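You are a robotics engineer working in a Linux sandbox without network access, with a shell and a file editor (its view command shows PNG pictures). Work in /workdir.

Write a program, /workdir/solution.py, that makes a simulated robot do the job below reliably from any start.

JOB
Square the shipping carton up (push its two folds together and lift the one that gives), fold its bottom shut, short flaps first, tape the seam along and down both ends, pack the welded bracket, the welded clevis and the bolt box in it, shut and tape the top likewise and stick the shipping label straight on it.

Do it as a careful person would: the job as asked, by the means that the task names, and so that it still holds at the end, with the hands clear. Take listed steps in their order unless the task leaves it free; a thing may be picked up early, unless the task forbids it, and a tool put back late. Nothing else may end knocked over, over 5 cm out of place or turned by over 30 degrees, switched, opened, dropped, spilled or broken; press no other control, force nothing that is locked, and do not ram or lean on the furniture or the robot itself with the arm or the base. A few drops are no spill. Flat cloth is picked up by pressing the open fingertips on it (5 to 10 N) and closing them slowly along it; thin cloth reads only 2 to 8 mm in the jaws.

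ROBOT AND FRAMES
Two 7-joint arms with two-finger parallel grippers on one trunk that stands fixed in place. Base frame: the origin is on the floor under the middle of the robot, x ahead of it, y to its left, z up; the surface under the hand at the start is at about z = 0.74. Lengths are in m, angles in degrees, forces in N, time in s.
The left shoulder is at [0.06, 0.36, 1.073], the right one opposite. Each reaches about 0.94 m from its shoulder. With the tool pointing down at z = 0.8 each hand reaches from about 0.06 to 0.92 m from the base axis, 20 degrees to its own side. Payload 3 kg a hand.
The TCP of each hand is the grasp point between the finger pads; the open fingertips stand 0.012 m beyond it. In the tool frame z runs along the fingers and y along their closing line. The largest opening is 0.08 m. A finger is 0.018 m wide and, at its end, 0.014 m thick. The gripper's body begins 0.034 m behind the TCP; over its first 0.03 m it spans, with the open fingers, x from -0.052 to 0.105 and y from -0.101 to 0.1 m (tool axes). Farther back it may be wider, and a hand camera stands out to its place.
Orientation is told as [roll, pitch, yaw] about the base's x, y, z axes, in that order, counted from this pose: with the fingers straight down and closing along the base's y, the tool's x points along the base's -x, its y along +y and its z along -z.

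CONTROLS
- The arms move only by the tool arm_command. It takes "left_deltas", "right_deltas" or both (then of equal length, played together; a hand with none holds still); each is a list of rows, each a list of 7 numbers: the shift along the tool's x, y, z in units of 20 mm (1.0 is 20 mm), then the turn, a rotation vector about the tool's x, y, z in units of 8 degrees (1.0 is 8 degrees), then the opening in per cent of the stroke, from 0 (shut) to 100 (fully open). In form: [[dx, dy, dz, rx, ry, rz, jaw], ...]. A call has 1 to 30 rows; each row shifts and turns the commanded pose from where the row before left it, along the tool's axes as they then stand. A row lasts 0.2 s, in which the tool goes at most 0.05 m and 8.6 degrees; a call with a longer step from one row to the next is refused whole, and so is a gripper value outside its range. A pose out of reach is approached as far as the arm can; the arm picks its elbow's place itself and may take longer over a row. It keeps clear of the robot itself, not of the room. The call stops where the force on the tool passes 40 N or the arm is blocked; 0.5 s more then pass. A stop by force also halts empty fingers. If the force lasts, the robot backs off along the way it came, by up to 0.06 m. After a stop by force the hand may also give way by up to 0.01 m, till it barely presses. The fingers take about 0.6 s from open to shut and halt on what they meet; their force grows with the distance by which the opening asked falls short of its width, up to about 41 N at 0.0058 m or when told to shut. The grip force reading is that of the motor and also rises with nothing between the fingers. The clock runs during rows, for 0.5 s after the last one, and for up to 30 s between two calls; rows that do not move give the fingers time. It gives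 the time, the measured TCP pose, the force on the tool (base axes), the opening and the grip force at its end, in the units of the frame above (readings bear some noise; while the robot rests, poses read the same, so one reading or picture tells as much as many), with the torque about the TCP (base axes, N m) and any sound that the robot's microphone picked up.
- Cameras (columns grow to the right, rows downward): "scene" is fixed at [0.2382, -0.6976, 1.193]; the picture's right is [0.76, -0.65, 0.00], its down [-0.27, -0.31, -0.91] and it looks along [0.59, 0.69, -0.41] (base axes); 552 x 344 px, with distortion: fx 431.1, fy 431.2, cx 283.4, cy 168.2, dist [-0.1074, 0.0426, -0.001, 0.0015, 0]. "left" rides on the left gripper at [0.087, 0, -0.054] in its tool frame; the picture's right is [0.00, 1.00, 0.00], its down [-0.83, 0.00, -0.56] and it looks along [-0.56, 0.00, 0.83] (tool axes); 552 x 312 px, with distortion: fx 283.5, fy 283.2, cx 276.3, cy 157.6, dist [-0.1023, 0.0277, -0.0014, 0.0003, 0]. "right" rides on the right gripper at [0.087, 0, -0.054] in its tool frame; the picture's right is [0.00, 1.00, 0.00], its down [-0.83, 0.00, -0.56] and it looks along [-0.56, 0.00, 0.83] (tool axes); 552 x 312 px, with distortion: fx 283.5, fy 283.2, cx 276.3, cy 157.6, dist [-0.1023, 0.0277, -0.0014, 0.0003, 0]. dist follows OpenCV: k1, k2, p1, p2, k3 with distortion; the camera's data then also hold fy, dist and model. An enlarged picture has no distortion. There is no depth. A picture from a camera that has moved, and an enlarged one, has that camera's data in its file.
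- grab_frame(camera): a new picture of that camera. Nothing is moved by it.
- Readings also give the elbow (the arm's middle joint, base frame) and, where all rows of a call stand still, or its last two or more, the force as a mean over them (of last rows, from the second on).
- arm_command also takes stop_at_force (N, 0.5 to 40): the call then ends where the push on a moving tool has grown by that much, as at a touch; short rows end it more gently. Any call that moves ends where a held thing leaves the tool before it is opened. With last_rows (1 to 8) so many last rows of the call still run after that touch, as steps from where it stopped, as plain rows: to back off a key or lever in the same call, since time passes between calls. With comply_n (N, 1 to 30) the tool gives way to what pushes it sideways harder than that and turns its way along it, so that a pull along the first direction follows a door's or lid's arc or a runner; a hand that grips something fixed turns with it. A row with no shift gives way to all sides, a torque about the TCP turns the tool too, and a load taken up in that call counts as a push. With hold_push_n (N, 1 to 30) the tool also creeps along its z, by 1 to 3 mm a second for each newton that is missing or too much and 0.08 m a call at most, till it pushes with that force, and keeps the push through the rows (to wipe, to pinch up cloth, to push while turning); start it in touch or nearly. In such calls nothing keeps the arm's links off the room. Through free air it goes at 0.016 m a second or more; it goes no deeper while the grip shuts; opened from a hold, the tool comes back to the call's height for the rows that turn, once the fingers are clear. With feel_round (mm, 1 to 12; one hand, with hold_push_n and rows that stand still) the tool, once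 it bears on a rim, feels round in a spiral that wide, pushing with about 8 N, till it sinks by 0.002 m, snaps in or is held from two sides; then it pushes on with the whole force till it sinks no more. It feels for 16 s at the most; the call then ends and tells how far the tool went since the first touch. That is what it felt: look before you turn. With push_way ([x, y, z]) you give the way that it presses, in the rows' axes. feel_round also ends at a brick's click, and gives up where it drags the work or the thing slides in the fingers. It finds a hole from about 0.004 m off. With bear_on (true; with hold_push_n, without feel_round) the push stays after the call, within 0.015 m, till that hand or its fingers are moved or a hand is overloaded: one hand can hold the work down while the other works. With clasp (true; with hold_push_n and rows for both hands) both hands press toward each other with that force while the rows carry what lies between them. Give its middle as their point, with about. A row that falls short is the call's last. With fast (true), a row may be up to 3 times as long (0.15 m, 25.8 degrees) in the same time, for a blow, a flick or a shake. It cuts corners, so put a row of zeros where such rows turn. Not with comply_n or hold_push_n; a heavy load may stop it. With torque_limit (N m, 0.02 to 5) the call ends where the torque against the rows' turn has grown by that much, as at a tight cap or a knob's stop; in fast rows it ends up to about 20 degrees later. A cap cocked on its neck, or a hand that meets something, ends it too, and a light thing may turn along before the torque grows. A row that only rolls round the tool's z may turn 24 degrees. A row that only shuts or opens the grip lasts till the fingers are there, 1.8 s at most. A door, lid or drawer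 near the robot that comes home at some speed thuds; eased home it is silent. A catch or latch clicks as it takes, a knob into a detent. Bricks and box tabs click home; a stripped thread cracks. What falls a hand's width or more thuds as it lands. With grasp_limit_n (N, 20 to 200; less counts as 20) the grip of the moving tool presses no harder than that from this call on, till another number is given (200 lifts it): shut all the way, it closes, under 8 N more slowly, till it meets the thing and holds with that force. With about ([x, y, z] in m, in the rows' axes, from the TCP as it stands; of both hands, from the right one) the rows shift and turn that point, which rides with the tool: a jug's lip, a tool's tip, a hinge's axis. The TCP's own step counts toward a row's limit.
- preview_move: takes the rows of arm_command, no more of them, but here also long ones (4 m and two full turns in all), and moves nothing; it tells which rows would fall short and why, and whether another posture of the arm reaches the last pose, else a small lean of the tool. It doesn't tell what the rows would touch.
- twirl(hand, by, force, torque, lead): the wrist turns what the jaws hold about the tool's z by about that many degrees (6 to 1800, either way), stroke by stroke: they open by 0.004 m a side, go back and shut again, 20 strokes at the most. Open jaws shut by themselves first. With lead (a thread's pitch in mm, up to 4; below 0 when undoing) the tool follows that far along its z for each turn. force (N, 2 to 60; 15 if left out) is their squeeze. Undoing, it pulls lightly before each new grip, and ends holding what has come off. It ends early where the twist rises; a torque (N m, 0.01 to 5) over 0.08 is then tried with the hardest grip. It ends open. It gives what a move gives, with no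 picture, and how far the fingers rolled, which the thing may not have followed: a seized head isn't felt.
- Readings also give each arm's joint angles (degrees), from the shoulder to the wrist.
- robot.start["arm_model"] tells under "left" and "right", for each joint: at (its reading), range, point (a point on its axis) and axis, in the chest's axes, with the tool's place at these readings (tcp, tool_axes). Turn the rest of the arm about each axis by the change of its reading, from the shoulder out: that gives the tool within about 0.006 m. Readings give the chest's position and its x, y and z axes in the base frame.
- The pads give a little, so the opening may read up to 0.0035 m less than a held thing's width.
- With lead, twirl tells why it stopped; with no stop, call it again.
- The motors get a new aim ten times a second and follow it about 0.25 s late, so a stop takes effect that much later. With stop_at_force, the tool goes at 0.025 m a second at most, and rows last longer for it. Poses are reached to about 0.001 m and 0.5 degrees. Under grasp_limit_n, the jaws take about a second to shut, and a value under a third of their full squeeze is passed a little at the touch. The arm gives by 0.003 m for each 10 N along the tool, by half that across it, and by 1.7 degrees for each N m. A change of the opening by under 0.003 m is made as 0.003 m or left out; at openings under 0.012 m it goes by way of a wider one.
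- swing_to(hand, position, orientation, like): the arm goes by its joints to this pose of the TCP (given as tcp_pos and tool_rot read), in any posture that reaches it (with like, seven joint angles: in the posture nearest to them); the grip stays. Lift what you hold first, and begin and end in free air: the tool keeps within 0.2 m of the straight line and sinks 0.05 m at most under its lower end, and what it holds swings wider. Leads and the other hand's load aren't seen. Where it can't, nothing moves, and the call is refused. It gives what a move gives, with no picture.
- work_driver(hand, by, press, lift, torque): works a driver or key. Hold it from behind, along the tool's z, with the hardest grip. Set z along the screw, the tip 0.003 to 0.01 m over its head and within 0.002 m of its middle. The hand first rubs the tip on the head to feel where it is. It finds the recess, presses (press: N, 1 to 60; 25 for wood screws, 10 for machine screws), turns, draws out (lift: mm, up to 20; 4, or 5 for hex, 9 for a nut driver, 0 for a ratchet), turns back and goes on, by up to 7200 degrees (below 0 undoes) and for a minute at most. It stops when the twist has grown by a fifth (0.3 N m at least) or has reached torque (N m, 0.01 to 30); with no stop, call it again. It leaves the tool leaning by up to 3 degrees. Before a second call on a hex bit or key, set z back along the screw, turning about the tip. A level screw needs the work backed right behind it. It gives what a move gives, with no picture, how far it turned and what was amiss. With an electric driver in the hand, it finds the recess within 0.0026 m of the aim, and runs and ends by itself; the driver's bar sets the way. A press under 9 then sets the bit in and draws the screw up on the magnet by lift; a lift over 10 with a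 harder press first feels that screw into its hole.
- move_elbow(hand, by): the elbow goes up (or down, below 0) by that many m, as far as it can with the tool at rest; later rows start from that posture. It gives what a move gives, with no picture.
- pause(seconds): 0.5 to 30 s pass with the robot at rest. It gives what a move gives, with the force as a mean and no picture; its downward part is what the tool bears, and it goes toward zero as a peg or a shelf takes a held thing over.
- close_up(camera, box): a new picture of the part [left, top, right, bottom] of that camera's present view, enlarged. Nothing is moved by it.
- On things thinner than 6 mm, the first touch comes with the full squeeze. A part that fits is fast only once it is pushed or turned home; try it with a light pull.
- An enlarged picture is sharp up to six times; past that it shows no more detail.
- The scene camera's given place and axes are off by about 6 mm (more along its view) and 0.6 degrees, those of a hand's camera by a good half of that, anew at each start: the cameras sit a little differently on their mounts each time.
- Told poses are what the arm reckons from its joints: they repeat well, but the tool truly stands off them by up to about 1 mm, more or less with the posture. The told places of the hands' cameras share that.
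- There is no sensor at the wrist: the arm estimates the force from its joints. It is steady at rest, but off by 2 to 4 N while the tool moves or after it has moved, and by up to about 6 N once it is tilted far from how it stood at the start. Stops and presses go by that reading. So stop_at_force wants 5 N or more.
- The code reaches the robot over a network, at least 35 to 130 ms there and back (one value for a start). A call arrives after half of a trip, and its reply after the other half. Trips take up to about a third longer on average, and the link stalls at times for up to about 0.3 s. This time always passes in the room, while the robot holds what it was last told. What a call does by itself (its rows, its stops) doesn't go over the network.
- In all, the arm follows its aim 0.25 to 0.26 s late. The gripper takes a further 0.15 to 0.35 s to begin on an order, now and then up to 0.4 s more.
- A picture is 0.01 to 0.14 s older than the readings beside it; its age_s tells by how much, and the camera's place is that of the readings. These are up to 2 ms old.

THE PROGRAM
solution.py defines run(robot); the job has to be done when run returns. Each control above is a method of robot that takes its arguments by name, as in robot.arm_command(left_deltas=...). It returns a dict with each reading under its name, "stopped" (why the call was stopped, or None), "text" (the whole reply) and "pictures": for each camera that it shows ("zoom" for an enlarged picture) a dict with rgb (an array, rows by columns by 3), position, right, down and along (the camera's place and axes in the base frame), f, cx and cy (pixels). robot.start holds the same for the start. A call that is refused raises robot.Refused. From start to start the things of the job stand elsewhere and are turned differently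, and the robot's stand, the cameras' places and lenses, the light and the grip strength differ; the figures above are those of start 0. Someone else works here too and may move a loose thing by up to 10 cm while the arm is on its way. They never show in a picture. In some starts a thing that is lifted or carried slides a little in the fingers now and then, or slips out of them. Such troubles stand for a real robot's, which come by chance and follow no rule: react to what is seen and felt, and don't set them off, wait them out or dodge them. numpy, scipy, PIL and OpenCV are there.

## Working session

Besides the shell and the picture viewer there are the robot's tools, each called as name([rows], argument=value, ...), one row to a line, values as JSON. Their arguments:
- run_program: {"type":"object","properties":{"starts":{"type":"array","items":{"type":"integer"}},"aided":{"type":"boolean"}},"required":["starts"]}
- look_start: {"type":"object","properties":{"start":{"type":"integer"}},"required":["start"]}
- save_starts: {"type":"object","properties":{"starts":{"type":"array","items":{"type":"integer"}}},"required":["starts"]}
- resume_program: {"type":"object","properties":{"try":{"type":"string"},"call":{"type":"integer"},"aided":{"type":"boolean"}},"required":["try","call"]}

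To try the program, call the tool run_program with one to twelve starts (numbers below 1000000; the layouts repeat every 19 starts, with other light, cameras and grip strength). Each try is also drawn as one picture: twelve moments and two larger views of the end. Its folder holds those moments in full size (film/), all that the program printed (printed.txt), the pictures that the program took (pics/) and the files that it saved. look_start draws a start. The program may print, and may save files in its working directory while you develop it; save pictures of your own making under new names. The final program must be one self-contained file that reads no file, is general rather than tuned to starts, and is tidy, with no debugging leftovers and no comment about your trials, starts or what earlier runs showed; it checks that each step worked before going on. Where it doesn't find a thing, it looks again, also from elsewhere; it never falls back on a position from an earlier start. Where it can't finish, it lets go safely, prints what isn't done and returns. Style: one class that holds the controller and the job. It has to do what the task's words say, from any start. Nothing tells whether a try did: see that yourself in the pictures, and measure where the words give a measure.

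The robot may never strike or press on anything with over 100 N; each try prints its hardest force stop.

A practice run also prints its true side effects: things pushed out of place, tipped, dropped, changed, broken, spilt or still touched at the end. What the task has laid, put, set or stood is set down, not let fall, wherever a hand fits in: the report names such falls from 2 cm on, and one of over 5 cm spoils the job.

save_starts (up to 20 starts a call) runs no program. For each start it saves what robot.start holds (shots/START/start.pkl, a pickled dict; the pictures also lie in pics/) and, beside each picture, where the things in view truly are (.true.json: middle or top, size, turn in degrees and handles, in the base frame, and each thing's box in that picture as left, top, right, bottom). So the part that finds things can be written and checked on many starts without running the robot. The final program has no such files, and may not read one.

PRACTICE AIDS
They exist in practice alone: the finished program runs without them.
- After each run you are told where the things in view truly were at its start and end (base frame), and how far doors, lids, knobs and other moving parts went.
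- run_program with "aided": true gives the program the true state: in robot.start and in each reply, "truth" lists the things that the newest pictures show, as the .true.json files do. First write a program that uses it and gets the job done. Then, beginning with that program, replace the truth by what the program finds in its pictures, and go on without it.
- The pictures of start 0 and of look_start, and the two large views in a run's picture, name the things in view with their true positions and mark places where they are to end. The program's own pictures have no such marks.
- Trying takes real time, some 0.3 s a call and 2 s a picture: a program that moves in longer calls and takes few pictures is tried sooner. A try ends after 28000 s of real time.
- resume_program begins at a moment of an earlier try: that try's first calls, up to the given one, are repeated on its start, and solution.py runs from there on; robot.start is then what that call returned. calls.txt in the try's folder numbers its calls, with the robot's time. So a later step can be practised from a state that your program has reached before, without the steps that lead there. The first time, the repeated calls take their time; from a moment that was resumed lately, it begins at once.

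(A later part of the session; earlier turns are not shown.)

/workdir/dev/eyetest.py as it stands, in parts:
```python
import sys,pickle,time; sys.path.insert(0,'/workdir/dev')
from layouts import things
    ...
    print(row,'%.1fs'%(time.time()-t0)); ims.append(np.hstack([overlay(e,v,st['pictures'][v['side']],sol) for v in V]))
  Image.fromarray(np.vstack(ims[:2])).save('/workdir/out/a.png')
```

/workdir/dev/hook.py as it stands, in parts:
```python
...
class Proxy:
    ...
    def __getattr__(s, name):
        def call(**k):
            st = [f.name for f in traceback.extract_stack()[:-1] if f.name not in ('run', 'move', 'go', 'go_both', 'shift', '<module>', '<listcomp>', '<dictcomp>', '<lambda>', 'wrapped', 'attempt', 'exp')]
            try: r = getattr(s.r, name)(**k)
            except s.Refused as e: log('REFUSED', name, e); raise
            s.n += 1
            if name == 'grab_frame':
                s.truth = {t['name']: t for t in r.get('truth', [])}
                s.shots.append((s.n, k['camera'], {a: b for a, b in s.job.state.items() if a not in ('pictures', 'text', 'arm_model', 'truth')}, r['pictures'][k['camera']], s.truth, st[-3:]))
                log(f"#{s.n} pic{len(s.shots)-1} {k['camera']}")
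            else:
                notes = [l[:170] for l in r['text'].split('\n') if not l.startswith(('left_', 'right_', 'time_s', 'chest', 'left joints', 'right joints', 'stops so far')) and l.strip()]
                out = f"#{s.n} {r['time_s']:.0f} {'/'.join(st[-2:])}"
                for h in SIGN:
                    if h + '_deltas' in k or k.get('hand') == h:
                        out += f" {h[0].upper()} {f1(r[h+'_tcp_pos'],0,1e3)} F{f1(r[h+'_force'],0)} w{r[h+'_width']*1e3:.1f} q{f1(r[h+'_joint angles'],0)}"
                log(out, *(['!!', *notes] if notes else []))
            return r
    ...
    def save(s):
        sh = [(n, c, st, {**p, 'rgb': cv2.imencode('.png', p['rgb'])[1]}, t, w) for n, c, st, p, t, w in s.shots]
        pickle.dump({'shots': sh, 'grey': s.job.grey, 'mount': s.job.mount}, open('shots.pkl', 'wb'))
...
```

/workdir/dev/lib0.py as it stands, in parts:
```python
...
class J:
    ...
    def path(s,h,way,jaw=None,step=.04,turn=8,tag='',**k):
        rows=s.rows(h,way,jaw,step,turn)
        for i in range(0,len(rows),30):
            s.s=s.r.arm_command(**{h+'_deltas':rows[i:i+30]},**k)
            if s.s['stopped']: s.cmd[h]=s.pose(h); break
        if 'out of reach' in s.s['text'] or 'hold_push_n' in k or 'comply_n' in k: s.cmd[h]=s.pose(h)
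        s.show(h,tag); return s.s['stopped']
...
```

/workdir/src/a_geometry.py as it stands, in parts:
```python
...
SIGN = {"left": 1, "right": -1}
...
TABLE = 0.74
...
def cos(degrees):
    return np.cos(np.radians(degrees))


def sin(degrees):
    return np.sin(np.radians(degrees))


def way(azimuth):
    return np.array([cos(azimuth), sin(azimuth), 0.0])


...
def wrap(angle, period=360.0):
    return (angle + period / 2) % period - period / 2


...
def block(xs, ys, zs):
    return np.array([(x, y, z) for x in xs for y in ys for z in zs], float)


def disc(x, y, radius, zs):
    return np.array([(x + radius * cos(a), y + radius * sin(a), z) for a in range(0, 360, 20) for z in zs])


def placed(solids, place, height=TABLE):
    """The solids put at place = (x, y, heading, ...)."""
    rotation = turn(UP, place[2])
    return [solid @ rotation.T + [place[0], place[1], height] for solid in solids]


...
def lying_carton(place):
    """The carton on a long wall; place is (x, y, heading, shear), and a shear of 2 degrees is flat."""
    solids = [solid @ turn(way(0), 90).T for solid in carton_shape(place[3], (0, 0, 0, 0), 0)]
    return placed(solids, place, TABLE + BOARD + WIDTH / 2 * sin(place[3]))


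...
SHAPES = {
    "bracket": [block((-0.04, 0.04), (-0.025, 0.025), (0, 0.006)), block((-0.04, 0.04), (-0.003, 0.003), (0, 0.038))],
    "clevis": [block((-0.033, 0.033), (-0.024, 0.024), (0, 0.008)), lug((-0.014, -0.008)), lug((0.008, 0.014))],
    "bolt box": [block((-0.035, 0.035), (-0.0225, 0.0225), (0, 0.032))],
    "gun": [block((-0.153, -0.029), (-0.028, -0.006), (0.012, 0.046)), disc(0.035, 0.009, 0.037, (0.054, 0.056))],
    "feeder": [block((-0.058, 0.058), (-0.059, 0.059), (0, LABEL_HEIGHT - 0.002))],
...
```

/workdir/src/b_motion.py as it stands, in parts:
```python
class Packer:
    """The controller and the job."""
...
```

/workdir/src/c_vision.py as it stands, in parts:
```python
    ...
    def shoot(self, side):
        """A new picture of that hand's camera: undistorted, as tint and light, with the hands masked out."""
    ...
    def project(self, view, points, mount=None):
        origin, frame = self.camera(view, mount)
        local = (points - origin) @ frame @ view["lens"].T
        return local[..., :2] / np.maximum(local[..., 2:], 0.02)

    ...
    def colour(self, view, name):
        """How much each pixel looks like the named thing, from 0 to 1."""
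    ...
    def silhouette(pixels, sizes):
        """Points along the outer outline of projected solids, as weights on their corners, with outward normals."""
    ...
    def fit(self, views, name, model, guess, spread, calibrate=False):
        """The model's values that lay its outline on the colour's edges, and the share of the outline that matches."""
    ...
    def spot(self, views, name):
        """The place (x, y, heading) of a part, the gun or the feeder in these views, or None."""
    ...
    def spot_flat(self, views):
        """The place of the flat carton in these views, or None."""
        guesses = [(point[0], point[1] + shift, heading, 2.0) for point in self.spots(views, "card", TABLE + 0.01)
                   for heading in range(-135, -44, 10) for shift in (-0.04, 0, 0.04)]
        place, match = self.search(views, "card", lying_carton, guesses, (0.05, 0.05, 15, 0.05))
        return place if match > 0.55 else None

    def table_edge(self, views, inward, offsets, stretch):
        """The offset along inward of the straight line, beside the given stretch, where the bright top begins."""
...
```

run_program(starts=[10,26,12,5], aided=true)

```text
start 10: the program ran to its end; ended at 24 s after 19 calls; force stops 0; side effects: none; picture: runs/048_start10/film.png
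truly, at the start (base frame, m): shipping carton middle [0.767, -0.165, 0.742], turned -101.0 degrees; welded bracket middle [0.672, 0.054, 0.759], turned 148.0 degrees; shipping carton inside top [0.723, -0.156, 0.818], turned -101.0 degrees; welded clevis middle [0.577, 0.12, 0.759], turned -111.0 degrees; bolt box middle [0.811, 0.175, 0.756], turned 39.0 degrees; shipping label middle [0.82, 0.04, 0.815], turned -90.0 degrees; shipping carton back bottom flap middle [0.651, -0.295, 0.751], turned to 0.0 degrees (shut 90.0, open 0.0); shipping carton right bottom flap middle [0.648, -0.33, 0.744], turned to -0.0 degrees (shut 90.0, open 0.0); shipping carton back wall middle [0.738, -0.312, 0.751], turned to 178.0 degrees (shut 90.0, open 0.0); shipping carton right wall middle [0.731, -0.346, 0.744], turned to 2.0 degrees (shut 90.0, open 0.0); shipping carton front bottom flap middle [0.68, -0.148, 0.742], turned to 0.0 degrees (shut 90.0, open 0.0); label feeder middle [0.846, 0.04, 0.777], turned -90.0 degrees; shipping carton left bottom flap middle [0.69, -0.114, 0.748], turned to 0.0 degrees (shut 90.0, open 0.0); shipping carton back top flap middle [0.825, -0.329, 0.751], turned to 0.0 degrees (shut 90.0, open 0.0); shipping carton right top flap middle [0.815, -0.363, 0.744], turned to -0.0 degrees (shut 90.0, open 0.0); shipping carton left wall middle [0.774, -0.13, 0.748], turned to 2.0 degrees (shut 90.0, open 0.0)
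truly, at the end (base frame, m): shipping carton middle [0.767, -0.165, 0.742], turned -101.0 degrees; welded bracket middle [0.672, 0.054, 0.759], turned 148.0 degrees; shipping carton inside top [0.723, -0.156, 0.818], turned -101.0 degrees; welded clevis middle [0.577, 0.12, 0.759], turned -111.0 degrees; bolt box middle [0.811, 0.175, 0.756], turned 39.0 degrees; shipping label middle [0.82, 0.04, 0.815], turned -90.0 degrees; shipping carton right bottom flap middle [0.648, -0.33, 0.744], turned to -0.0 degrees (shut 90.0, open 0.0); shipping carton back bottom flap middle [0.651, -0.295, 0.751], turned to 0.0 degrees (shut 90.0, open 0.0); shipping carton right wall middle [0.731, -0.346, 0.744], turned to 2.0 degrees (shut 90.0, open 0.0); shipping carton back wall middle [0.738, -0.312, 0.751], turned to 178.0 degrees (shut 90.0, open 0.0); red tape gun middle [0.744, -0.556, 0.769], turned 10.0 degrees
truly, parts that move: shipping carton back bottom flap turns from 90 (shut) to 0 (open) degrees: 0 at the start, 0 to 0 on the way, 0 at the end; shipping carton right bottom flap turns from 90 (shut) to 0 (open) degrees: -0 at the start, -0 to -0 on the way, -0 at the end; shipping carton back wall turns from 90 (shut) to 0 (open) degrees: 178 at the start, 178 to 178 on the way, 178 at the end; shipping carton right wall turns from 90 (shut) to 0 (open) degrees: 2 at the start, 2 to 2 on the way, 2 at the end; shipping carton front bottom flap turns from 90 (shut) to 0 (open) degrees: 0 at the start, 0 to 0 on the way, 0 at the end; shipping carton left bottom flap turns from 90 (shut) to 0 (open) degrees: 0 at the start, 0 to 0 on the way, 0 at the end; shipping carton back top flap turns from 90 (shut) to 0 (open) degrees: 0 at the start, 0 to 0 on the way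, 0 at the end; shipping carton right top flap turns from 90 (shut) to 0 (open) degrees: -0 at the start, -0 to -0 on the way, -0 at the end

start 26: the program ran to its end; ended at 27 s after 19 calls; force stops 0; side effects: none; picture: runs/048_start26/film.png
truly, at the start (base frame, m): welded bracket middle [0.691, 0.17, 0.759], turned 160.0 degrees; shipping carton inside top [0.652, -0.205, 0.818], turned -79.0 degrees; welded clevis middle [0.806, 0.173, 0.759], turned -112.0 degrees; bolt box middle [0.676, 0.048, 0.756], turned 170.0 degrees; shipping label middle [0.764, 0.011, 0.815], turned -89.0 degrees; shipping carton left bottom flap middle [0.605, -0.178, 0.748], turned to 0.0 degrees (shut 90.0, open 0.0); shipping carton front bottom flap middle [0.608, -0.214, 0.742], turned to 0.0 degrees (shut 90.0, open 0.0); shipping carton back bottom flap middle [0.637, -0.361, 0.751], turned to 0.0 degrees (shut 90.0, open 0.0); shipping carton left wall middle [0.689, -0.162, 0.748], turned to 2.0 degrees (shut 90.0, open 0.0); shipping carton back wall middle [0.724, -0.344, 0.751], turned to 178.0 degrees (shut 90.0, open 0.0); shipping carton left top flap middle [0.772, -0.146, 0.748], turned to 0.0 degrees (shut 90.0, open 0.0); shipping carton front top flap middle [0.783, -0.18, 0.742], turned to 0.0 degrees (shut 90.0, open 0.0); shipping carton back top flap middle [0.811, -0.327, 0.751], turned to 0.0 degrees (shut 90.0, open 0.0)
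truly, at the end (base frame, m): shipping carton middle [0.695, -0.197, 0.742], turned -79.0 degrees; welded bracket middle [0.691, 0.17, 0.759], turned 160.0 degrees; shipping carton inside top [0.652, -0.205, 0.818], turned -79.0 degrees; welded clevis middle [0.806, 0.173, 0.759], turned -112.0 degrees; bolt box middle [0.676, 0.048, 0.756], turned 170.0 degrees; shipping label middle [0.764, 0.011, 0.815], turned -89.0 degrees; shipping carton back bottom flap middle [0.637, -0.361, 0.751], turned to 0.0 degrees (shut 90.0, open 0.0); shipping carton back wall middle [0.724, -0.344, 0.751], turned to 178.0 degrees (shut 90.0, open 0.0); shipping carton front bottom flap middle [0.608, -0.214, 0.742], turned to 0.0 degrees (shut 90.0, open 0.0); shipping carton left bottom flap middle [0.605, -0.178, 0.748], turned to 0.0 degrees (shut 90.0, open 0.0); red tape gun middle [0.756, -0.524, 0.769], turned 15.0 degrees
truly, parts that move: shipping carton left bottom flap turns from 90 (shut) to 0 (open) degrees: 0 at the start, 0 to 0 on the way, 0 at the end; shipping carton front bottom flap turns from 90 (shut) to 0 (open) degrees: 0 at the start, 0 to 0 on the way, 0 at the end; shipping carton back bottom flap turns from 90 (shut) to 0 (open) degrees: 0 at the start, 0 to 0 on the way, 0 at the end; shipping carton left wall turns from 90 (shut) to 0 (open) degrees: 2 at the start, 2 to 2 on the way, 2 at the end; shipping carton back wall turns from 90 (shut) to 0 (open) degrees: 178 at the start, 178 to 178 on the way, 178 at the end; shipping carton left top flap turns from 90 (shut) to 0 (open) degrees: 0 at the start, 0 to 0 on the way, 0 at the end; shipping carton front top flap turns from 90 (shut) to 0 (open) degrees: 0 at the start, 0 to 0 on the way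, 0 at the end; shipping carton back top flap turns from 90 (shut) to 0 (open) degrees: 0 at the start, 0 to 0 on the way, 0 at the end

start 12: the program ran to its end; ended at 25 s after 19 calls; force stops 0; side effects: none; picture: runs/048_start12/film.png
truly, at the start (base frame, m): shipping carton middle [0.78, -0.225, 0.742], turned -90.0 degrees; welded bracket middle [0.704, -0.079, 0.759], turned -180.0 degrees; shipping carton inside top [0.735, -0.225, 0.818], turned -90.0 degrees; welded clevis middle [0.716, 0.167, 0.759], turned 44.0 degrees; bolt box middle [0.774, 0.029, 0.756], turned -138.0 degrees; shipping label middle [0.87, -0.01, 0.815], turned -90.0 degrees; shipping carton back bottom flap middle [0.691, -0.375, 0.751], turned to 0.0 degrees (shut 90.0, open 0.0); shipping carton right bottom flap middle [0.695, -0.41, 0.744], turned to -0.0 degrees (shut 90.0, open 0.0); shipping carton back wall middle [0.78, -0.375, 0.751], turned to 178.0 degrees (shut 90.0, open 0.0); shipping carton front bottom flap middle [0.691, -0.225, 0.742], turned to 0.0 degrees (shut 90.0, open 0.0); shipping carton left bottom flap middle [0.695, -0.19, 0.748], turned to 0.0 degrees (shut 90.0, open 0.0); shipping carton left wall middle [0.78, -0.19, 0.748], turned to 2.0 degrees (shut 90.0, open 0.0); shipping carton back top flap middle [0.869, -0.375, 0.751], turned to 0.0 degrees (shut 90.0, open 0.0); red tape gun middle [0.794, -0.606, 0.769], turned 10.0 degrees; label feeder middle [0.896, -0.01, 0.777], turned -90.0 degrees; shipping carton front top flap middle [0.869, -0.225, 0.742], turned to 0.0 degrees (shut 90.0, open 0.0)
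truly, at the end (base frame, m): shipping carton middle [0.78, -0.225, 0.742], turned -90.0 degrees; welded bracket middle [0.704, -0.079, 0.759], turned -180.0 degrees; shipping carton inside top [0.735, -0.225, 0.818], turned -90.0 degrees; welded clevis middle [0.716, 0.167, 0.759], turned 44.0 degrees; bolt box middle [0.774, 0.029, 0.756], turned -138.0 degrees; shipping label middle [0.87, -0.01, 0.815], turned -90.0 degrees; shipping carton back bottom flap middle [0.691, -0.375, 0.751], turned to 0.0 degrees (shut 90.0, open 0.0); shipping carton right bottom flap middle [0.695, -0.41, 0.744], turned to -0.0 degrees (shut 90.0, open 0.0); shipping carton back wall middle [0.78, -0.375, 0.751], turned to 178.0 degrees (shut 90.0, open 0.0); shipping carton front bottom flap middle [0.691, -0.225, 0.742], turned to 0.0 degrees (shut 90.0, open 0.0); shipping carton left bottom flap middle [0.695, -0.19, 0.748], turned to 0.0 degrees (shut 90.0, open 0.0)
truly, parts that move: shipping carton back bottom flap turns from 90 (shut) to 0 (open) degrees: 0 at the start, 0 to 0 on the way, 0 at the end; shipping carton right bottom flap turns from 90 (shut) to 0 (open) degrees: -0 at the start, -0 to -0 on the way, -0 at the end; shipping carton back wall turns from 90 (shut) to 0 (open) degrees: 178 at the start, 178 to 178 on the way, 178 at the end; shipping carton front bottom flap turns from 90 (shut) to 0 (open) degrees: 0 at the start, 0 to 0 on the way, 0 at the end; shipping carton left bottom flap turns from 90 (shut) to 0 (open) degrees: 0 at the start, 0 to 0 on the way, 0 at the end; shipping carton left wall turns from 90 (shut) to 0 (open) degrees: 2 at the start, 2 to 2 on the way, 2 at the end; shipping carton back top flap turns from 90 (shut) to 0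 (open) degrees: 0 at the start, 0 to 0 on the way, 0 at the end; shipping carton front top flap turns from 90 (shut) to 0 (open) degrees: 0 at the start, 0 to 0 on the way, 0 at the end

start 5: the program ran to its end; ended at 25 s after 19 calls; force stops 0; side effects: none; picture: runs/048_start5/film.png
truly, at the start (base frame, m): shipping carton middle [0.713, -0.323, 0.742], turned -73.0 degrees; welded bracket middle [0.687, -0.113, 0.759], turned -3.0 degrees; shipping carton inside top [0.67, -0.336, 0.818], turned -73.0 degrees; welded clevis middle [0.78, 0.083, 0.759], turned 149.0 degrees; bolt box middle [0.718, -0.015, 0.756], turned 123.0 degrees; shipping label middle [0.852, -0.087, 0.815], turned -106.0 degrees; shipping carton left bottom flap middle [0.621, -0.314, 0.748], turned to 0.0 degrees (shut 90.0, open 0.0); shipping carton front bottom flap middle [0.628, -0.349, 0.742], turned to 0.0 degrees (shut 90.0, open 0.0); shipping carton left wall middle [0.702, -0.29, 0.748], turned to 2.0 degrees (shut 90.0, open 0.0); shipping carton back bottom flap middle [0.671, -0.493, 0.751], turned to 0.0 degrees (shut 90.0, open 0.0); shipping carton right bottom flap middle [0.685, -0.525, 0.744], turned to -0.0 degrees (shut 90.0, open 0.0); shipping carton left top flap middle [0.783, -0.265, 0.748], turned to 0.0 degrees (shut 90.0, open 0.0)
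truly, at the end (base frame, m): shipping carton middle [0.713, -0.323, 0.742], turned -73.0 degrees; welded bracket middle [0.687, -0.113, 0.759], turned -3.0 degrees; shipping carton inside top [0.67, -0.336, 0.818], turned -73.0 degrees; welded clevis middle [0.78, 0.083, 0.759], turned 149.0 degrees; bolt box middle [0.718, -0.015, 0.756], turned 123.0 degrees; shipping label middle [0.852, -0.087, 0.815], turned -106.0 degrees; shipping carton front bottom flap middle [0.628, -0.349, 0.742], turned to 0.0 degrees (shut 90.0, open 0.0); shipping carton left bottom flap middle [0.621, -0.314, 0.748], turned to 0.0 degrees (shut 90.0, open 0.0); shipping carton back bottom flap middle [0.671, -0.493, 0.751], turned to 0.0 degrees (shut 90.0, open 0.0); shipping carton right bottom flap middle [0.685, -0.525, 0.744], turned to -0.0 degrees (shut 90.0, open 0.0); shipping carton left wall middle [0.702, -0.29, 0.748], turned to 2.0 degrees (shut 90.0, open 0.0); shipping carton back wall middle [0.756, -0.467, 0.751], turned to 178.0 degrees (shut 90.0, open 0.0); shipping carton right wall middle [0.767, -0.5, 0.744], turned to 2.0 degrees (shut 90.0, open 0.0)
truly, parts that move: shipping carton left bottom flap turns from 90 (shut) to 0 (open) degrees: 0 at the start, 0 to 0 on the way, 0 at the end; shipping carton front bottom flap turns from 90 (shut) to 0 (open) degrees: 0 at the start, 0 to 0 on the way, 0 at the end; shipping carton left wall turns from 90 (shut) to 0 (open) degrees: 2 at the start, 2 to 2 on the way, 2 at the end; shipping carton back bottom flap turns from 90 (shut) to 0 (open) degrees: 0 at the start, 0 to 0 on the way, 0 at the end; shipping carton right bottom flap turns from 90 (shut) to 0 (open) degrees: -0 at the start, -0 to -0 on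 the way, -0 at the end; shipping carton left top flap turns from 90 (shut) to 0 (open) degrees: 0 at the start, 0 to 0 on the way, 0 at the end; shipping carton back wall turns from 90 (shut) to 0 (open) degrees: 178 at the start, 178 to 178 on the way, 178 at the end; shipping carton right wall turns from 90 (shut) to 0 (open) degrees: 2 at the start, 2 to 2 on the way, 2 at the end
```

```bash
cd /workdir; ls runs | tail -4; cat runs/047*/log.txt
```

```text
048_start10
048_start12
048_start26
048_start5cat: 'runs/047*/log.txt': No such file or directory
```

```bash
cd /workdir; cat > dev/off.py <<'E'
"""offline replay of a run's pictures: j,V,S=load(dir)"""
import sys,pickle,time,glob; sys.path.insert(0,'/workdir/dev')
from PIL import Image
exec(''.join(open(f).read() for f in sorted(glob.glob('/workdir/src/[a-z]_*.py'))))
np.set_printoptions(precision=4,suppress=True,linewidth=200)
NAMES = {'bracket': 'welded bracket', 'clevis': 'welded clevis', 'bolt box': 'bolt box', 'feeder': 'label feeder', 'gun': 'red tape gun', 'label': 'shipping label'}
class Fake:
    def grab_frame(s,camera): return {'pictures':{camera:s.pic}}
def load(d,only=None):
    d=glob.glob(f'/workdir/runs/{d}*')[0]; D=pickle.load(open(d+'/shots.pkl','rb')); r=Fake(); r.start=D['shots'][0][2]; j=Packer(r); j.mount=D['mount']; j.grey=dict(D['grey']); V=[]
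    for i,(n,c,st,p,t,w) in enumerate(D['shots']):
        if only is not None and i not in only: V.append(None); continue
        r.pic={**p,'rgb':cv2.imdecode(p['rgb'],1)}; j.state=st; v=j.shoot(c); v['truth']=t; v['where']=w; v['n']=n
        v['rgb']=cv2.undistort(r.pic['rgb'],v['lens'],np.array(p['dist'])); V.append(v)
    return j,V
def overlay(j,v,groups=(),S=1.5,text='',mask=None):
    im=v['rgb'] if mask is None else np.dstack([(j.colour(v,mask)*255).astype(np.uint8)]*3)
    im=cv2.resize(im,None,fx=S,fy=S,interpolation=cv2.INTER_CUBIC)
    for sol in groups:
        px=j.project(v,np.vstack(sol)); w,n=j.silhouette(px,[len(s) for s in sol])
        for q in (w@px+.5)*S-.5:
            if abs(q).max()<5000: cv2.circle(im,(int(q[0]*8),int(q[1]*8)),6,(255,0,255),-1,cv2.LINE_AA,3)
    h=cv2.resize((~v['open']).astype(np.uint8),None,fx=S,fy=S)>0; im[h]=im[h]*.6
    cv2.putText(im,str(text),(4,14),0,.5,(255,255,0)); return im
def sheet(ims,cols=2):
    ims=list(ims)+[ims[0]*0]*(-len(ims)%cols); Image.fromarray(np.vstack([np.hstack(ims[i:i+cols]) for i in range(0,len(ims),cols)])).save('/workdir/out/a.png')
def alltruth(V):
    T={}
    for v in V:
        if v: T.update(v['truth'])
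    return T
E
cat > /tmp/t.py <<'E'
exec(open('/workdir/dev/off.py').read())
for d in('048_start10','048_start26','048_start12','048_start5'):
    j,V=load(d); T=alltruth(V); t=T['shipping carton']; c=np.array(t['centre'])+way(t['yaw'])*.075
    f=j.spot_flat(V[1:2])
    for use in([0,1,2,3,4,5],[0,1,4,5],[2,3,4,5]):
        p,m=j.fit([V[i] for i in use],'card',lying_carton,f,(.03,.03,5,.05),True); j.mount={'left':p[4:10],'right':p[10:]}
        row=f'{d[4:]} {len(use)} m{m:.2f} flat {np.round((p[:2]-c[:2])*1e3,1)} {p[2]-t["yaw"]:.1f} L{np.round(p[4:10]*1e3,1)} R{np.round(p[10:]*1e3,1)}'
        print(row)
        if len(use)==6:
          for k in('bracket','clevis','bolt box','gun'):
            r=[]
            for i,v in enumerate(V):
                q=j.spot([v],k)
                if q is not None: r.append('%d:%.0f,%.0f,%.0f'%(i,*(1e3*(q[:2]-T[NAMES[k]]['centre'][:2])),wrap(q[2]-T[NAMES[k]]['yaw'],180)))
            print('    ',k,*r)
          if d.endswith('10'):
            G=[placed(SHAPES[k],(*T[NAMES[k]]['centre'][:2],T[NAMES[k]]['yaw']+90*(k in('feeder','label'))),TABLE+.075*(k=='label')) for k in NAMES]+[lying_carton(p)]
            sheet([overlay(j,v,G,1,i) for i,v in enumerate(V)],3)
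        j.mount={h:np.zeros(6) for h in SIGN}
E
python3 /tmp/t.py; cut -c1-200 runs/048_start5/log.txt | grep -v pic
```

```text
start10 6 m0.99 flat [-0.4  0.4] -0.1 L[ 3.4 -3.3  6.7 -2.5  5.4 -3.5] R[ 2.6 -2.4  0.4 -1.4  1.4  2.3]
     bracket 0:-0,-0,-0 2:-1,1,-0 4:1,-0,-0 6:-0,-0,-0 10:-1,0,0
     clevis 0:-1,0,-0 4:6,3,-12 6:-0,1,-3 10:-1,0,0
     bolt box 0:0,-0,0 2:0,0,1 6:1,-0,-0 8:-0,0,0 10:1,1,1
     gun 1:1,2,0 3:-4,11,-15 7:2,-1,1 9:1,1,0 11:1,4,-1
start10 4 m0.99 flat [-0.3  0.2] -0.1 L[ 3.6 -2.9  6.3 -1.5  5.  -3.5] R[ 3.2 -2.5  0.7 -1.4  0.2  3.2]
start10 4 m0.99 flat [-0.4  0.7] 0.0 L[ 3.6 -3.1  6.1 -1.6  4.5 -6.5] R[ 3.1 -2.3  0.6 -1.5 -0.4  0.2]
start26 6 m0.95 flat [ 0.3 -0.7] -0.1 L[-4.3  0.6  0.7  1.9 -3.7 -0.6] R[-3.8  0.5  7.6 -1.4 -4.   1.9]
     bracket 0:0,-1,1 6:0,-0,0 8:-2,-0,1 10:0,-0,0
     clevis 0:1,-2,-0 2:1,-0,1 4:-19,-680,27 6:0,-1,-0 8:1,0,-0 10:1,-0,-2
     bolt box 0:0,-1,-0 2:0,-1,-0 4:0,-2,-1 6:1,-1,-2 8:-1,0,0 10:-0,-0,-0
     gun 1:2,2,0 2:-2,14,-27 3:5,-3,10 5:4,-2,5 7:3,-0,1 9:1,-0,-0 11:2,2,-1
start26 4 m0.94 flat [ 0.3 -0.8] -0.1 L[-4.1  0.6  0.6  1.9 -4.1 -0.5] R[-3.5  0.3  7.4 -1.7 -4.7  1.3]
start26 4 m0.94 flat [ 0.3 -0.6] -0.1 L[-4.4  0.2  1.   0.9 -3.5 -1.3] R[-3.7  0.1  7.7 -2.6 -4.5  1.6]
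start12 6 m0.99 flat [0.3 1.1] 0.1 L[ 1.5 -3.  -5.4 -4.6  0.3  4.6] R[ 2.  -2.   0.2 -3.1  1.9  3.4]
     bracket 0:1,1,-0 1:-0,1,1 2:0,1,0 4:-0,1,0 5:-1,5,10 6:0,0,-1 10:0,2,-1
     clevis 0:0,1,-0 10:1,3,1
     bolt box 0:1,1,0 1:-0,3,2 2:1,1,-0 4:-0,2,1 6:0,0,0 8:-0,1,-0 10:3,-1,-6
     gun 1:3,3,-1 3:-3,18,-26 7:2,1,1 9:2,2,0 11:2,3,-1
start12 4 m0.99 flat [0.3 1.2] 0.1 L[ 1.8 -2.8 -6.  -3.7  0.   4.5] R[ 2.  -1.7 -0.1 -2.4  1.7  2.6]
start12 4 m0.99 flat [0.1 1. ] 0.3 L[ 0.5 -2.9 -5.3 -4.2  1.  -0.1] R[ 1.8 -2.2  0.2 -3.2  2.4  0.2]
start5 6 m1.00 flat [ 0.3 -0.8] -0.1 L[ 1.  -0.9 -5.1  1.2  0.1  0.5] R[-0.6 -3.3  6.3  2.3  2.6 -3.5]
     bracket 0:1,1,-1 1:1,-1,0 2:2,0,-0 4:1,-1,-1 6:2,-1,-1 8:-1,2,-0 10:-1,2,-1
     clevis 0:0,1,1 6:1,1,-2 8:1,2,-1 10:-0,2,-1
     bolt box 0:2,1,-1 1:1,1,-2 2:1,-0,1 4:1,0,-1 6:1,-1,-2 8:0,1,0 10:-1,1,-1
     gun 1:2,2,2 3:-12,26,-45 4:0,-8,1 7:2,-0,1 9:1,1,1
start5 4 m1.00 flat [ 0.3 -0.8] -0.1 L[ 1.7 -1.3 -5.1  1.  -1.  -0.1] R[-0.1 -3.3  6.2  2.3  1.2 -2.8]
start5 4 m1.00 flat [ 0.4 -0.8] -0.1 L[ 0.3 -1.2 -4.5  0.2  1.7  1.3] R[-0.9 -3.7  6.4  1.7  3.  -3.2]
#1 2 look/travel L 630,120,1092 F0,-1,2 w80.2 q21,22,0,84,5,90,20 R 649,-400,1092 F1,1,1 w80.2 q-2,17,-2,90,-0,88,-4
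[  0.7382  -0.395  -73.5542   2.0106] [ 0.755  -0.7082 34.3156]
#4 6 look/travel L 631,-148,1033 F-0,-1,0 w80.2 q35,43,11,62,-7,73,-5 R 695,-517,1000 F-0,0,-1 w80.2 q-12,24,0,96,-9,64,-63
#7 10 look/travel L 706,-53,1019 F-0,0,3 w80.2 q21,42,16,67,-5,67,-46 R 771,-567,993 F0,2,0 w80.2 q-21,38,8,76,-9,65,-121
#10 12 look/travel L 752,58,1063 F1,-1,0 w80.2 q15,39,12,64,-5,74,-41 R 735,-726,942 F0,1,0 w80.2 q-26,44,-1,74,-14,57,-109
#13 17 look/travel L 728,-92,953 F-1,-1,-1 w80.2 q36,50,-1,62,-8,57,37 R 705,-709,932 F0,1,0 w80.2 q-21,51,-10,60,2,80,-31
#16 21 look/travel L 669,-54,902 F0,0,1 w80.2 q30,48,2,72,13,66,66 R 679,-671,889 F0,0,0 w80.2 q-14,34,-13,103,8,34,10
#19 25 rest/travel L 500,421,1070 F0,0,-0 w80.2 q11,-18,-18,138,-6,60,-3 R 500,-420,1070 F1,2,-1 w80.2 q-2,-18,-6,138,-2,60,-6
```

View /workdir/out/a.png

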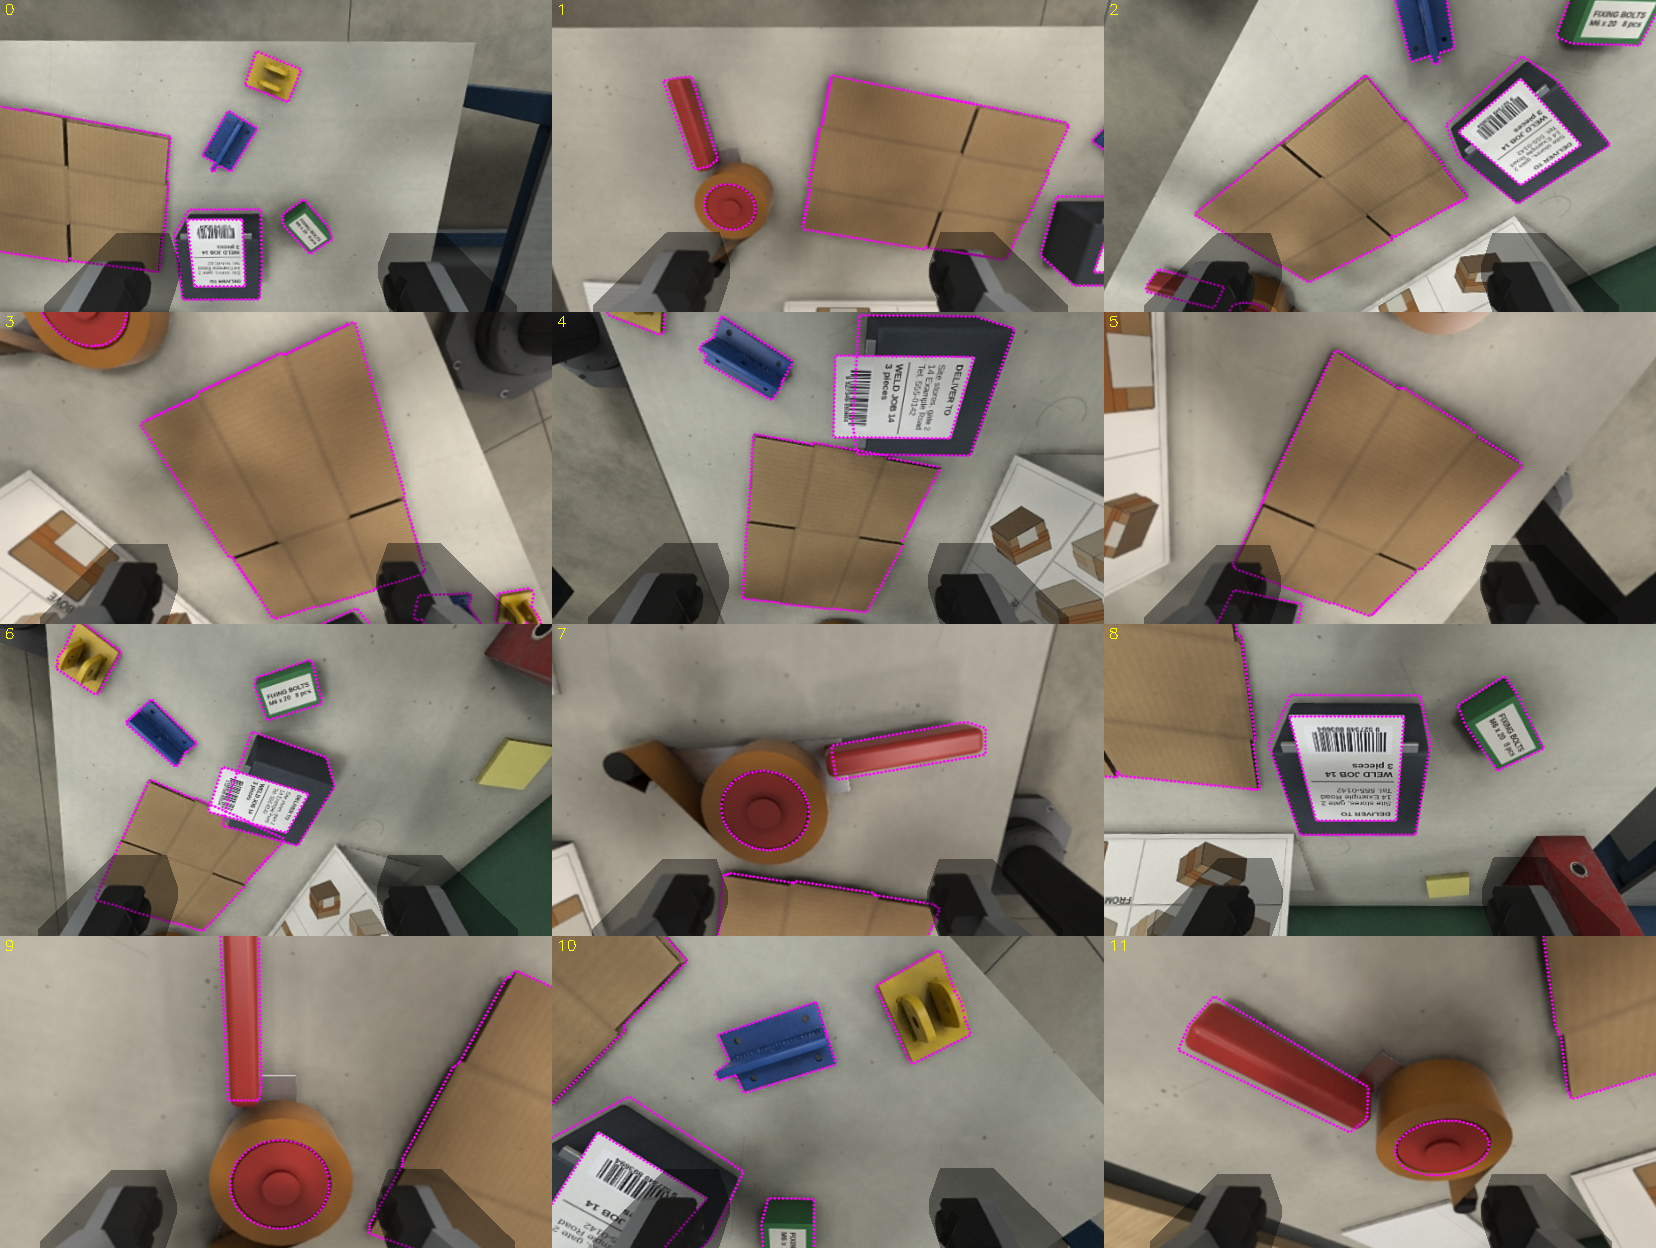

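```bash
cd /workdir; cat > /tmp/t.py <<'E'
exec(open('/workdir/dev/off.py').read())
def gun(p):
    u0,u1,v,w,z,h,c,x,y,r,zz=p
    ring=[(s*(w-a),t*(h-b)) for s in(1,-1) for t in(1,-1) for a,b in((0,c),(c,0))]
    return [np.array([(u,v+a,z+b) for u in(u0,u1) for a,b in ring]),disc(x,y,r,(zz-.001,zz))]
def clev(p):
    a,b,c,r,y0,y1=p
    o=[(-a,b),(a,b)]+[(r*cos(t),c+r*sin(t)) for t in range(20,161,35)]
    return [block((-0.033,0.033),(-0.024,0.024),(0,b))]+[np.array([(x,y*s,z) for x,z in o for y in(y0,y1)]) for s in(1,-1)]
for d in('048_start10','048_start26','048_start12','048_start5'):
    j,V=load(d); T=alltruth(V); f=j.spot_flat(V[1:2])
    p,m=j.fit(V[:6],'card',lying_carton,f,(.03,.03,5,.05),True); j.mount={'left':p[4:10],'right':p[10:]}
    P=lambda k:(*T[NAMES[k]]['centre'][:2],T[NAMES[k]]['yaw']+90*(k in('feeder','label')))
    q,m=j.fit([V[i] for i in(1,7,9,11)],'gun',lambda p:placed(gun(p),P('gun')),[-.153,-.029,-.017,.011,.029,.017,.004,.035,.009,.037,.056],[.003]*11); print('gun',np.round(q*1e3,1),round(m,2))
    q,m=j.fit([V[i] for i in(0,2,6,8,10)],'clevis',lambda p:placed(clev(p[:6]),P('clevis')+p[6:]),[.022,.008,.027,.012,.008,.014,0,0,0],[.003]*8+[2]); print('clev',np.round(q[:8]*1e3,1),round(m,2))
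    if 'label feeder' in T:
        q,m=j.fit([V[i] for i in(0,2,4,6,8)],'feeder',lambda p:placed([block(p[:2],p[2:4],(0,p[4]))],P('feeder')),[-.055,.058,-.059,.059,.073],[.003]*5); print('feed',np.round(q*1e3,1),round(m,2))
    r=[]
    for i in(0,2,4,6,8):
        q=j.spot([V[i]],'feeder'); r.append(None if q is None else np.round(q,3))
    print(r,P('label'),j.table_edge(V[:2],way(0),np.arange(.44,.62,.002),np.arange(-.5,.25,.01)),-j.table_edge(V[:1],way(-90),np.arange(-.58,-.15,.002),np.arange(.58,.86,.01)))
    q,m=j.fit([V[8]],'label',lambda p:placed(SHAPES['label'],p,.815),np.array(P('label'))+[.006,.004,3],(.02,.02,10)); print('label',q,m)
    if d.endswith('26'): sheet([overlay(j,V[i],[],1,i,k) for i,k in((0,'feeder'),(4,'feeder'),(6,'feeder'),(8,'label'),(0,'bolt box'),(1,'card'))],3)
E
python3 /tmp/t.py
```

```text
gun [-152.   -24.4  -17.2   10.    27.8   16.6    3.    36.2    9.8   36.3   53.2] 0.92
clev [22.   4.4 27.2 13.3  8.  13.3 -0.9  0.6] 0.98
feed [-50.   58.2 -58.9  59.2  71.3] 0.93
[None, array([0.854, 0.041, 1.823]), array([ 0.847,  0.04 , -0.213]), array([ 0.844,  0.041, -0.525]), array([0.853, 0.04 , 0.189])] (0.82, 0.04, 0.0) 0.53 0.3999999999999998
label [0.826 0.044 3.   ] 0.0
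gun [-151.4  -23.7  -18.    10.3   28.6   16.3    2.6   36.7    8.7   36.3   54.2] 0.9
clev [22.3  4.2 27.  14.2  8.5 13.7  0.9 -0.3] 1.0
feed [-49.6  57.6 -59.   57.8  71.6] 0.8
[None, array([0.789, 0.01 , 1.424]), array([ 0.512,  0.089, 71.507]), array([ 0.525,  0.155, 62.645]), None] (0.764, 0.011, 1.0) 0.53 0.3979999999999998
label [0.7626 0.0113 0.7497] 0.7428571428571429
gun [-150.6  -23.5  -16.7    9.7   29.2   16.4    2.4   36.9   10.7   36.4   54.2] 0.91
clev [21.9  5.4 28.  13.3  8.5 13.4  0.3  2.5] 0.98
feed [-49.9  57.6 -57.2  60.4  71.8] 0.87
[None, None, None, None, None] (0.87, -0.01, 0.0) 0.5800000000000001 0.35199999999999976
label [ 0.876 -0.006  3.   ] 0.0
gun [-151.6  -24.1  -16.8    9.2   29.1   15.8    0.9   36.3    8.9   36.3   53.8] 0.94
clev [21.6  4.1 26.4 13.8  8.  13.   1.   1.3] 0.99
feed [-49.2  58.3 -58.2  58.9  71.4] 0.8
[None, array([  0.849,  -0.088, -15.666]), None, None, array([  0.877,  -0.095, -14.974])] (0.852, -0.087, -16.0) 0.53 0.2999999999999997
label [  0.858  -0.083 -13.   ] 0.0
```

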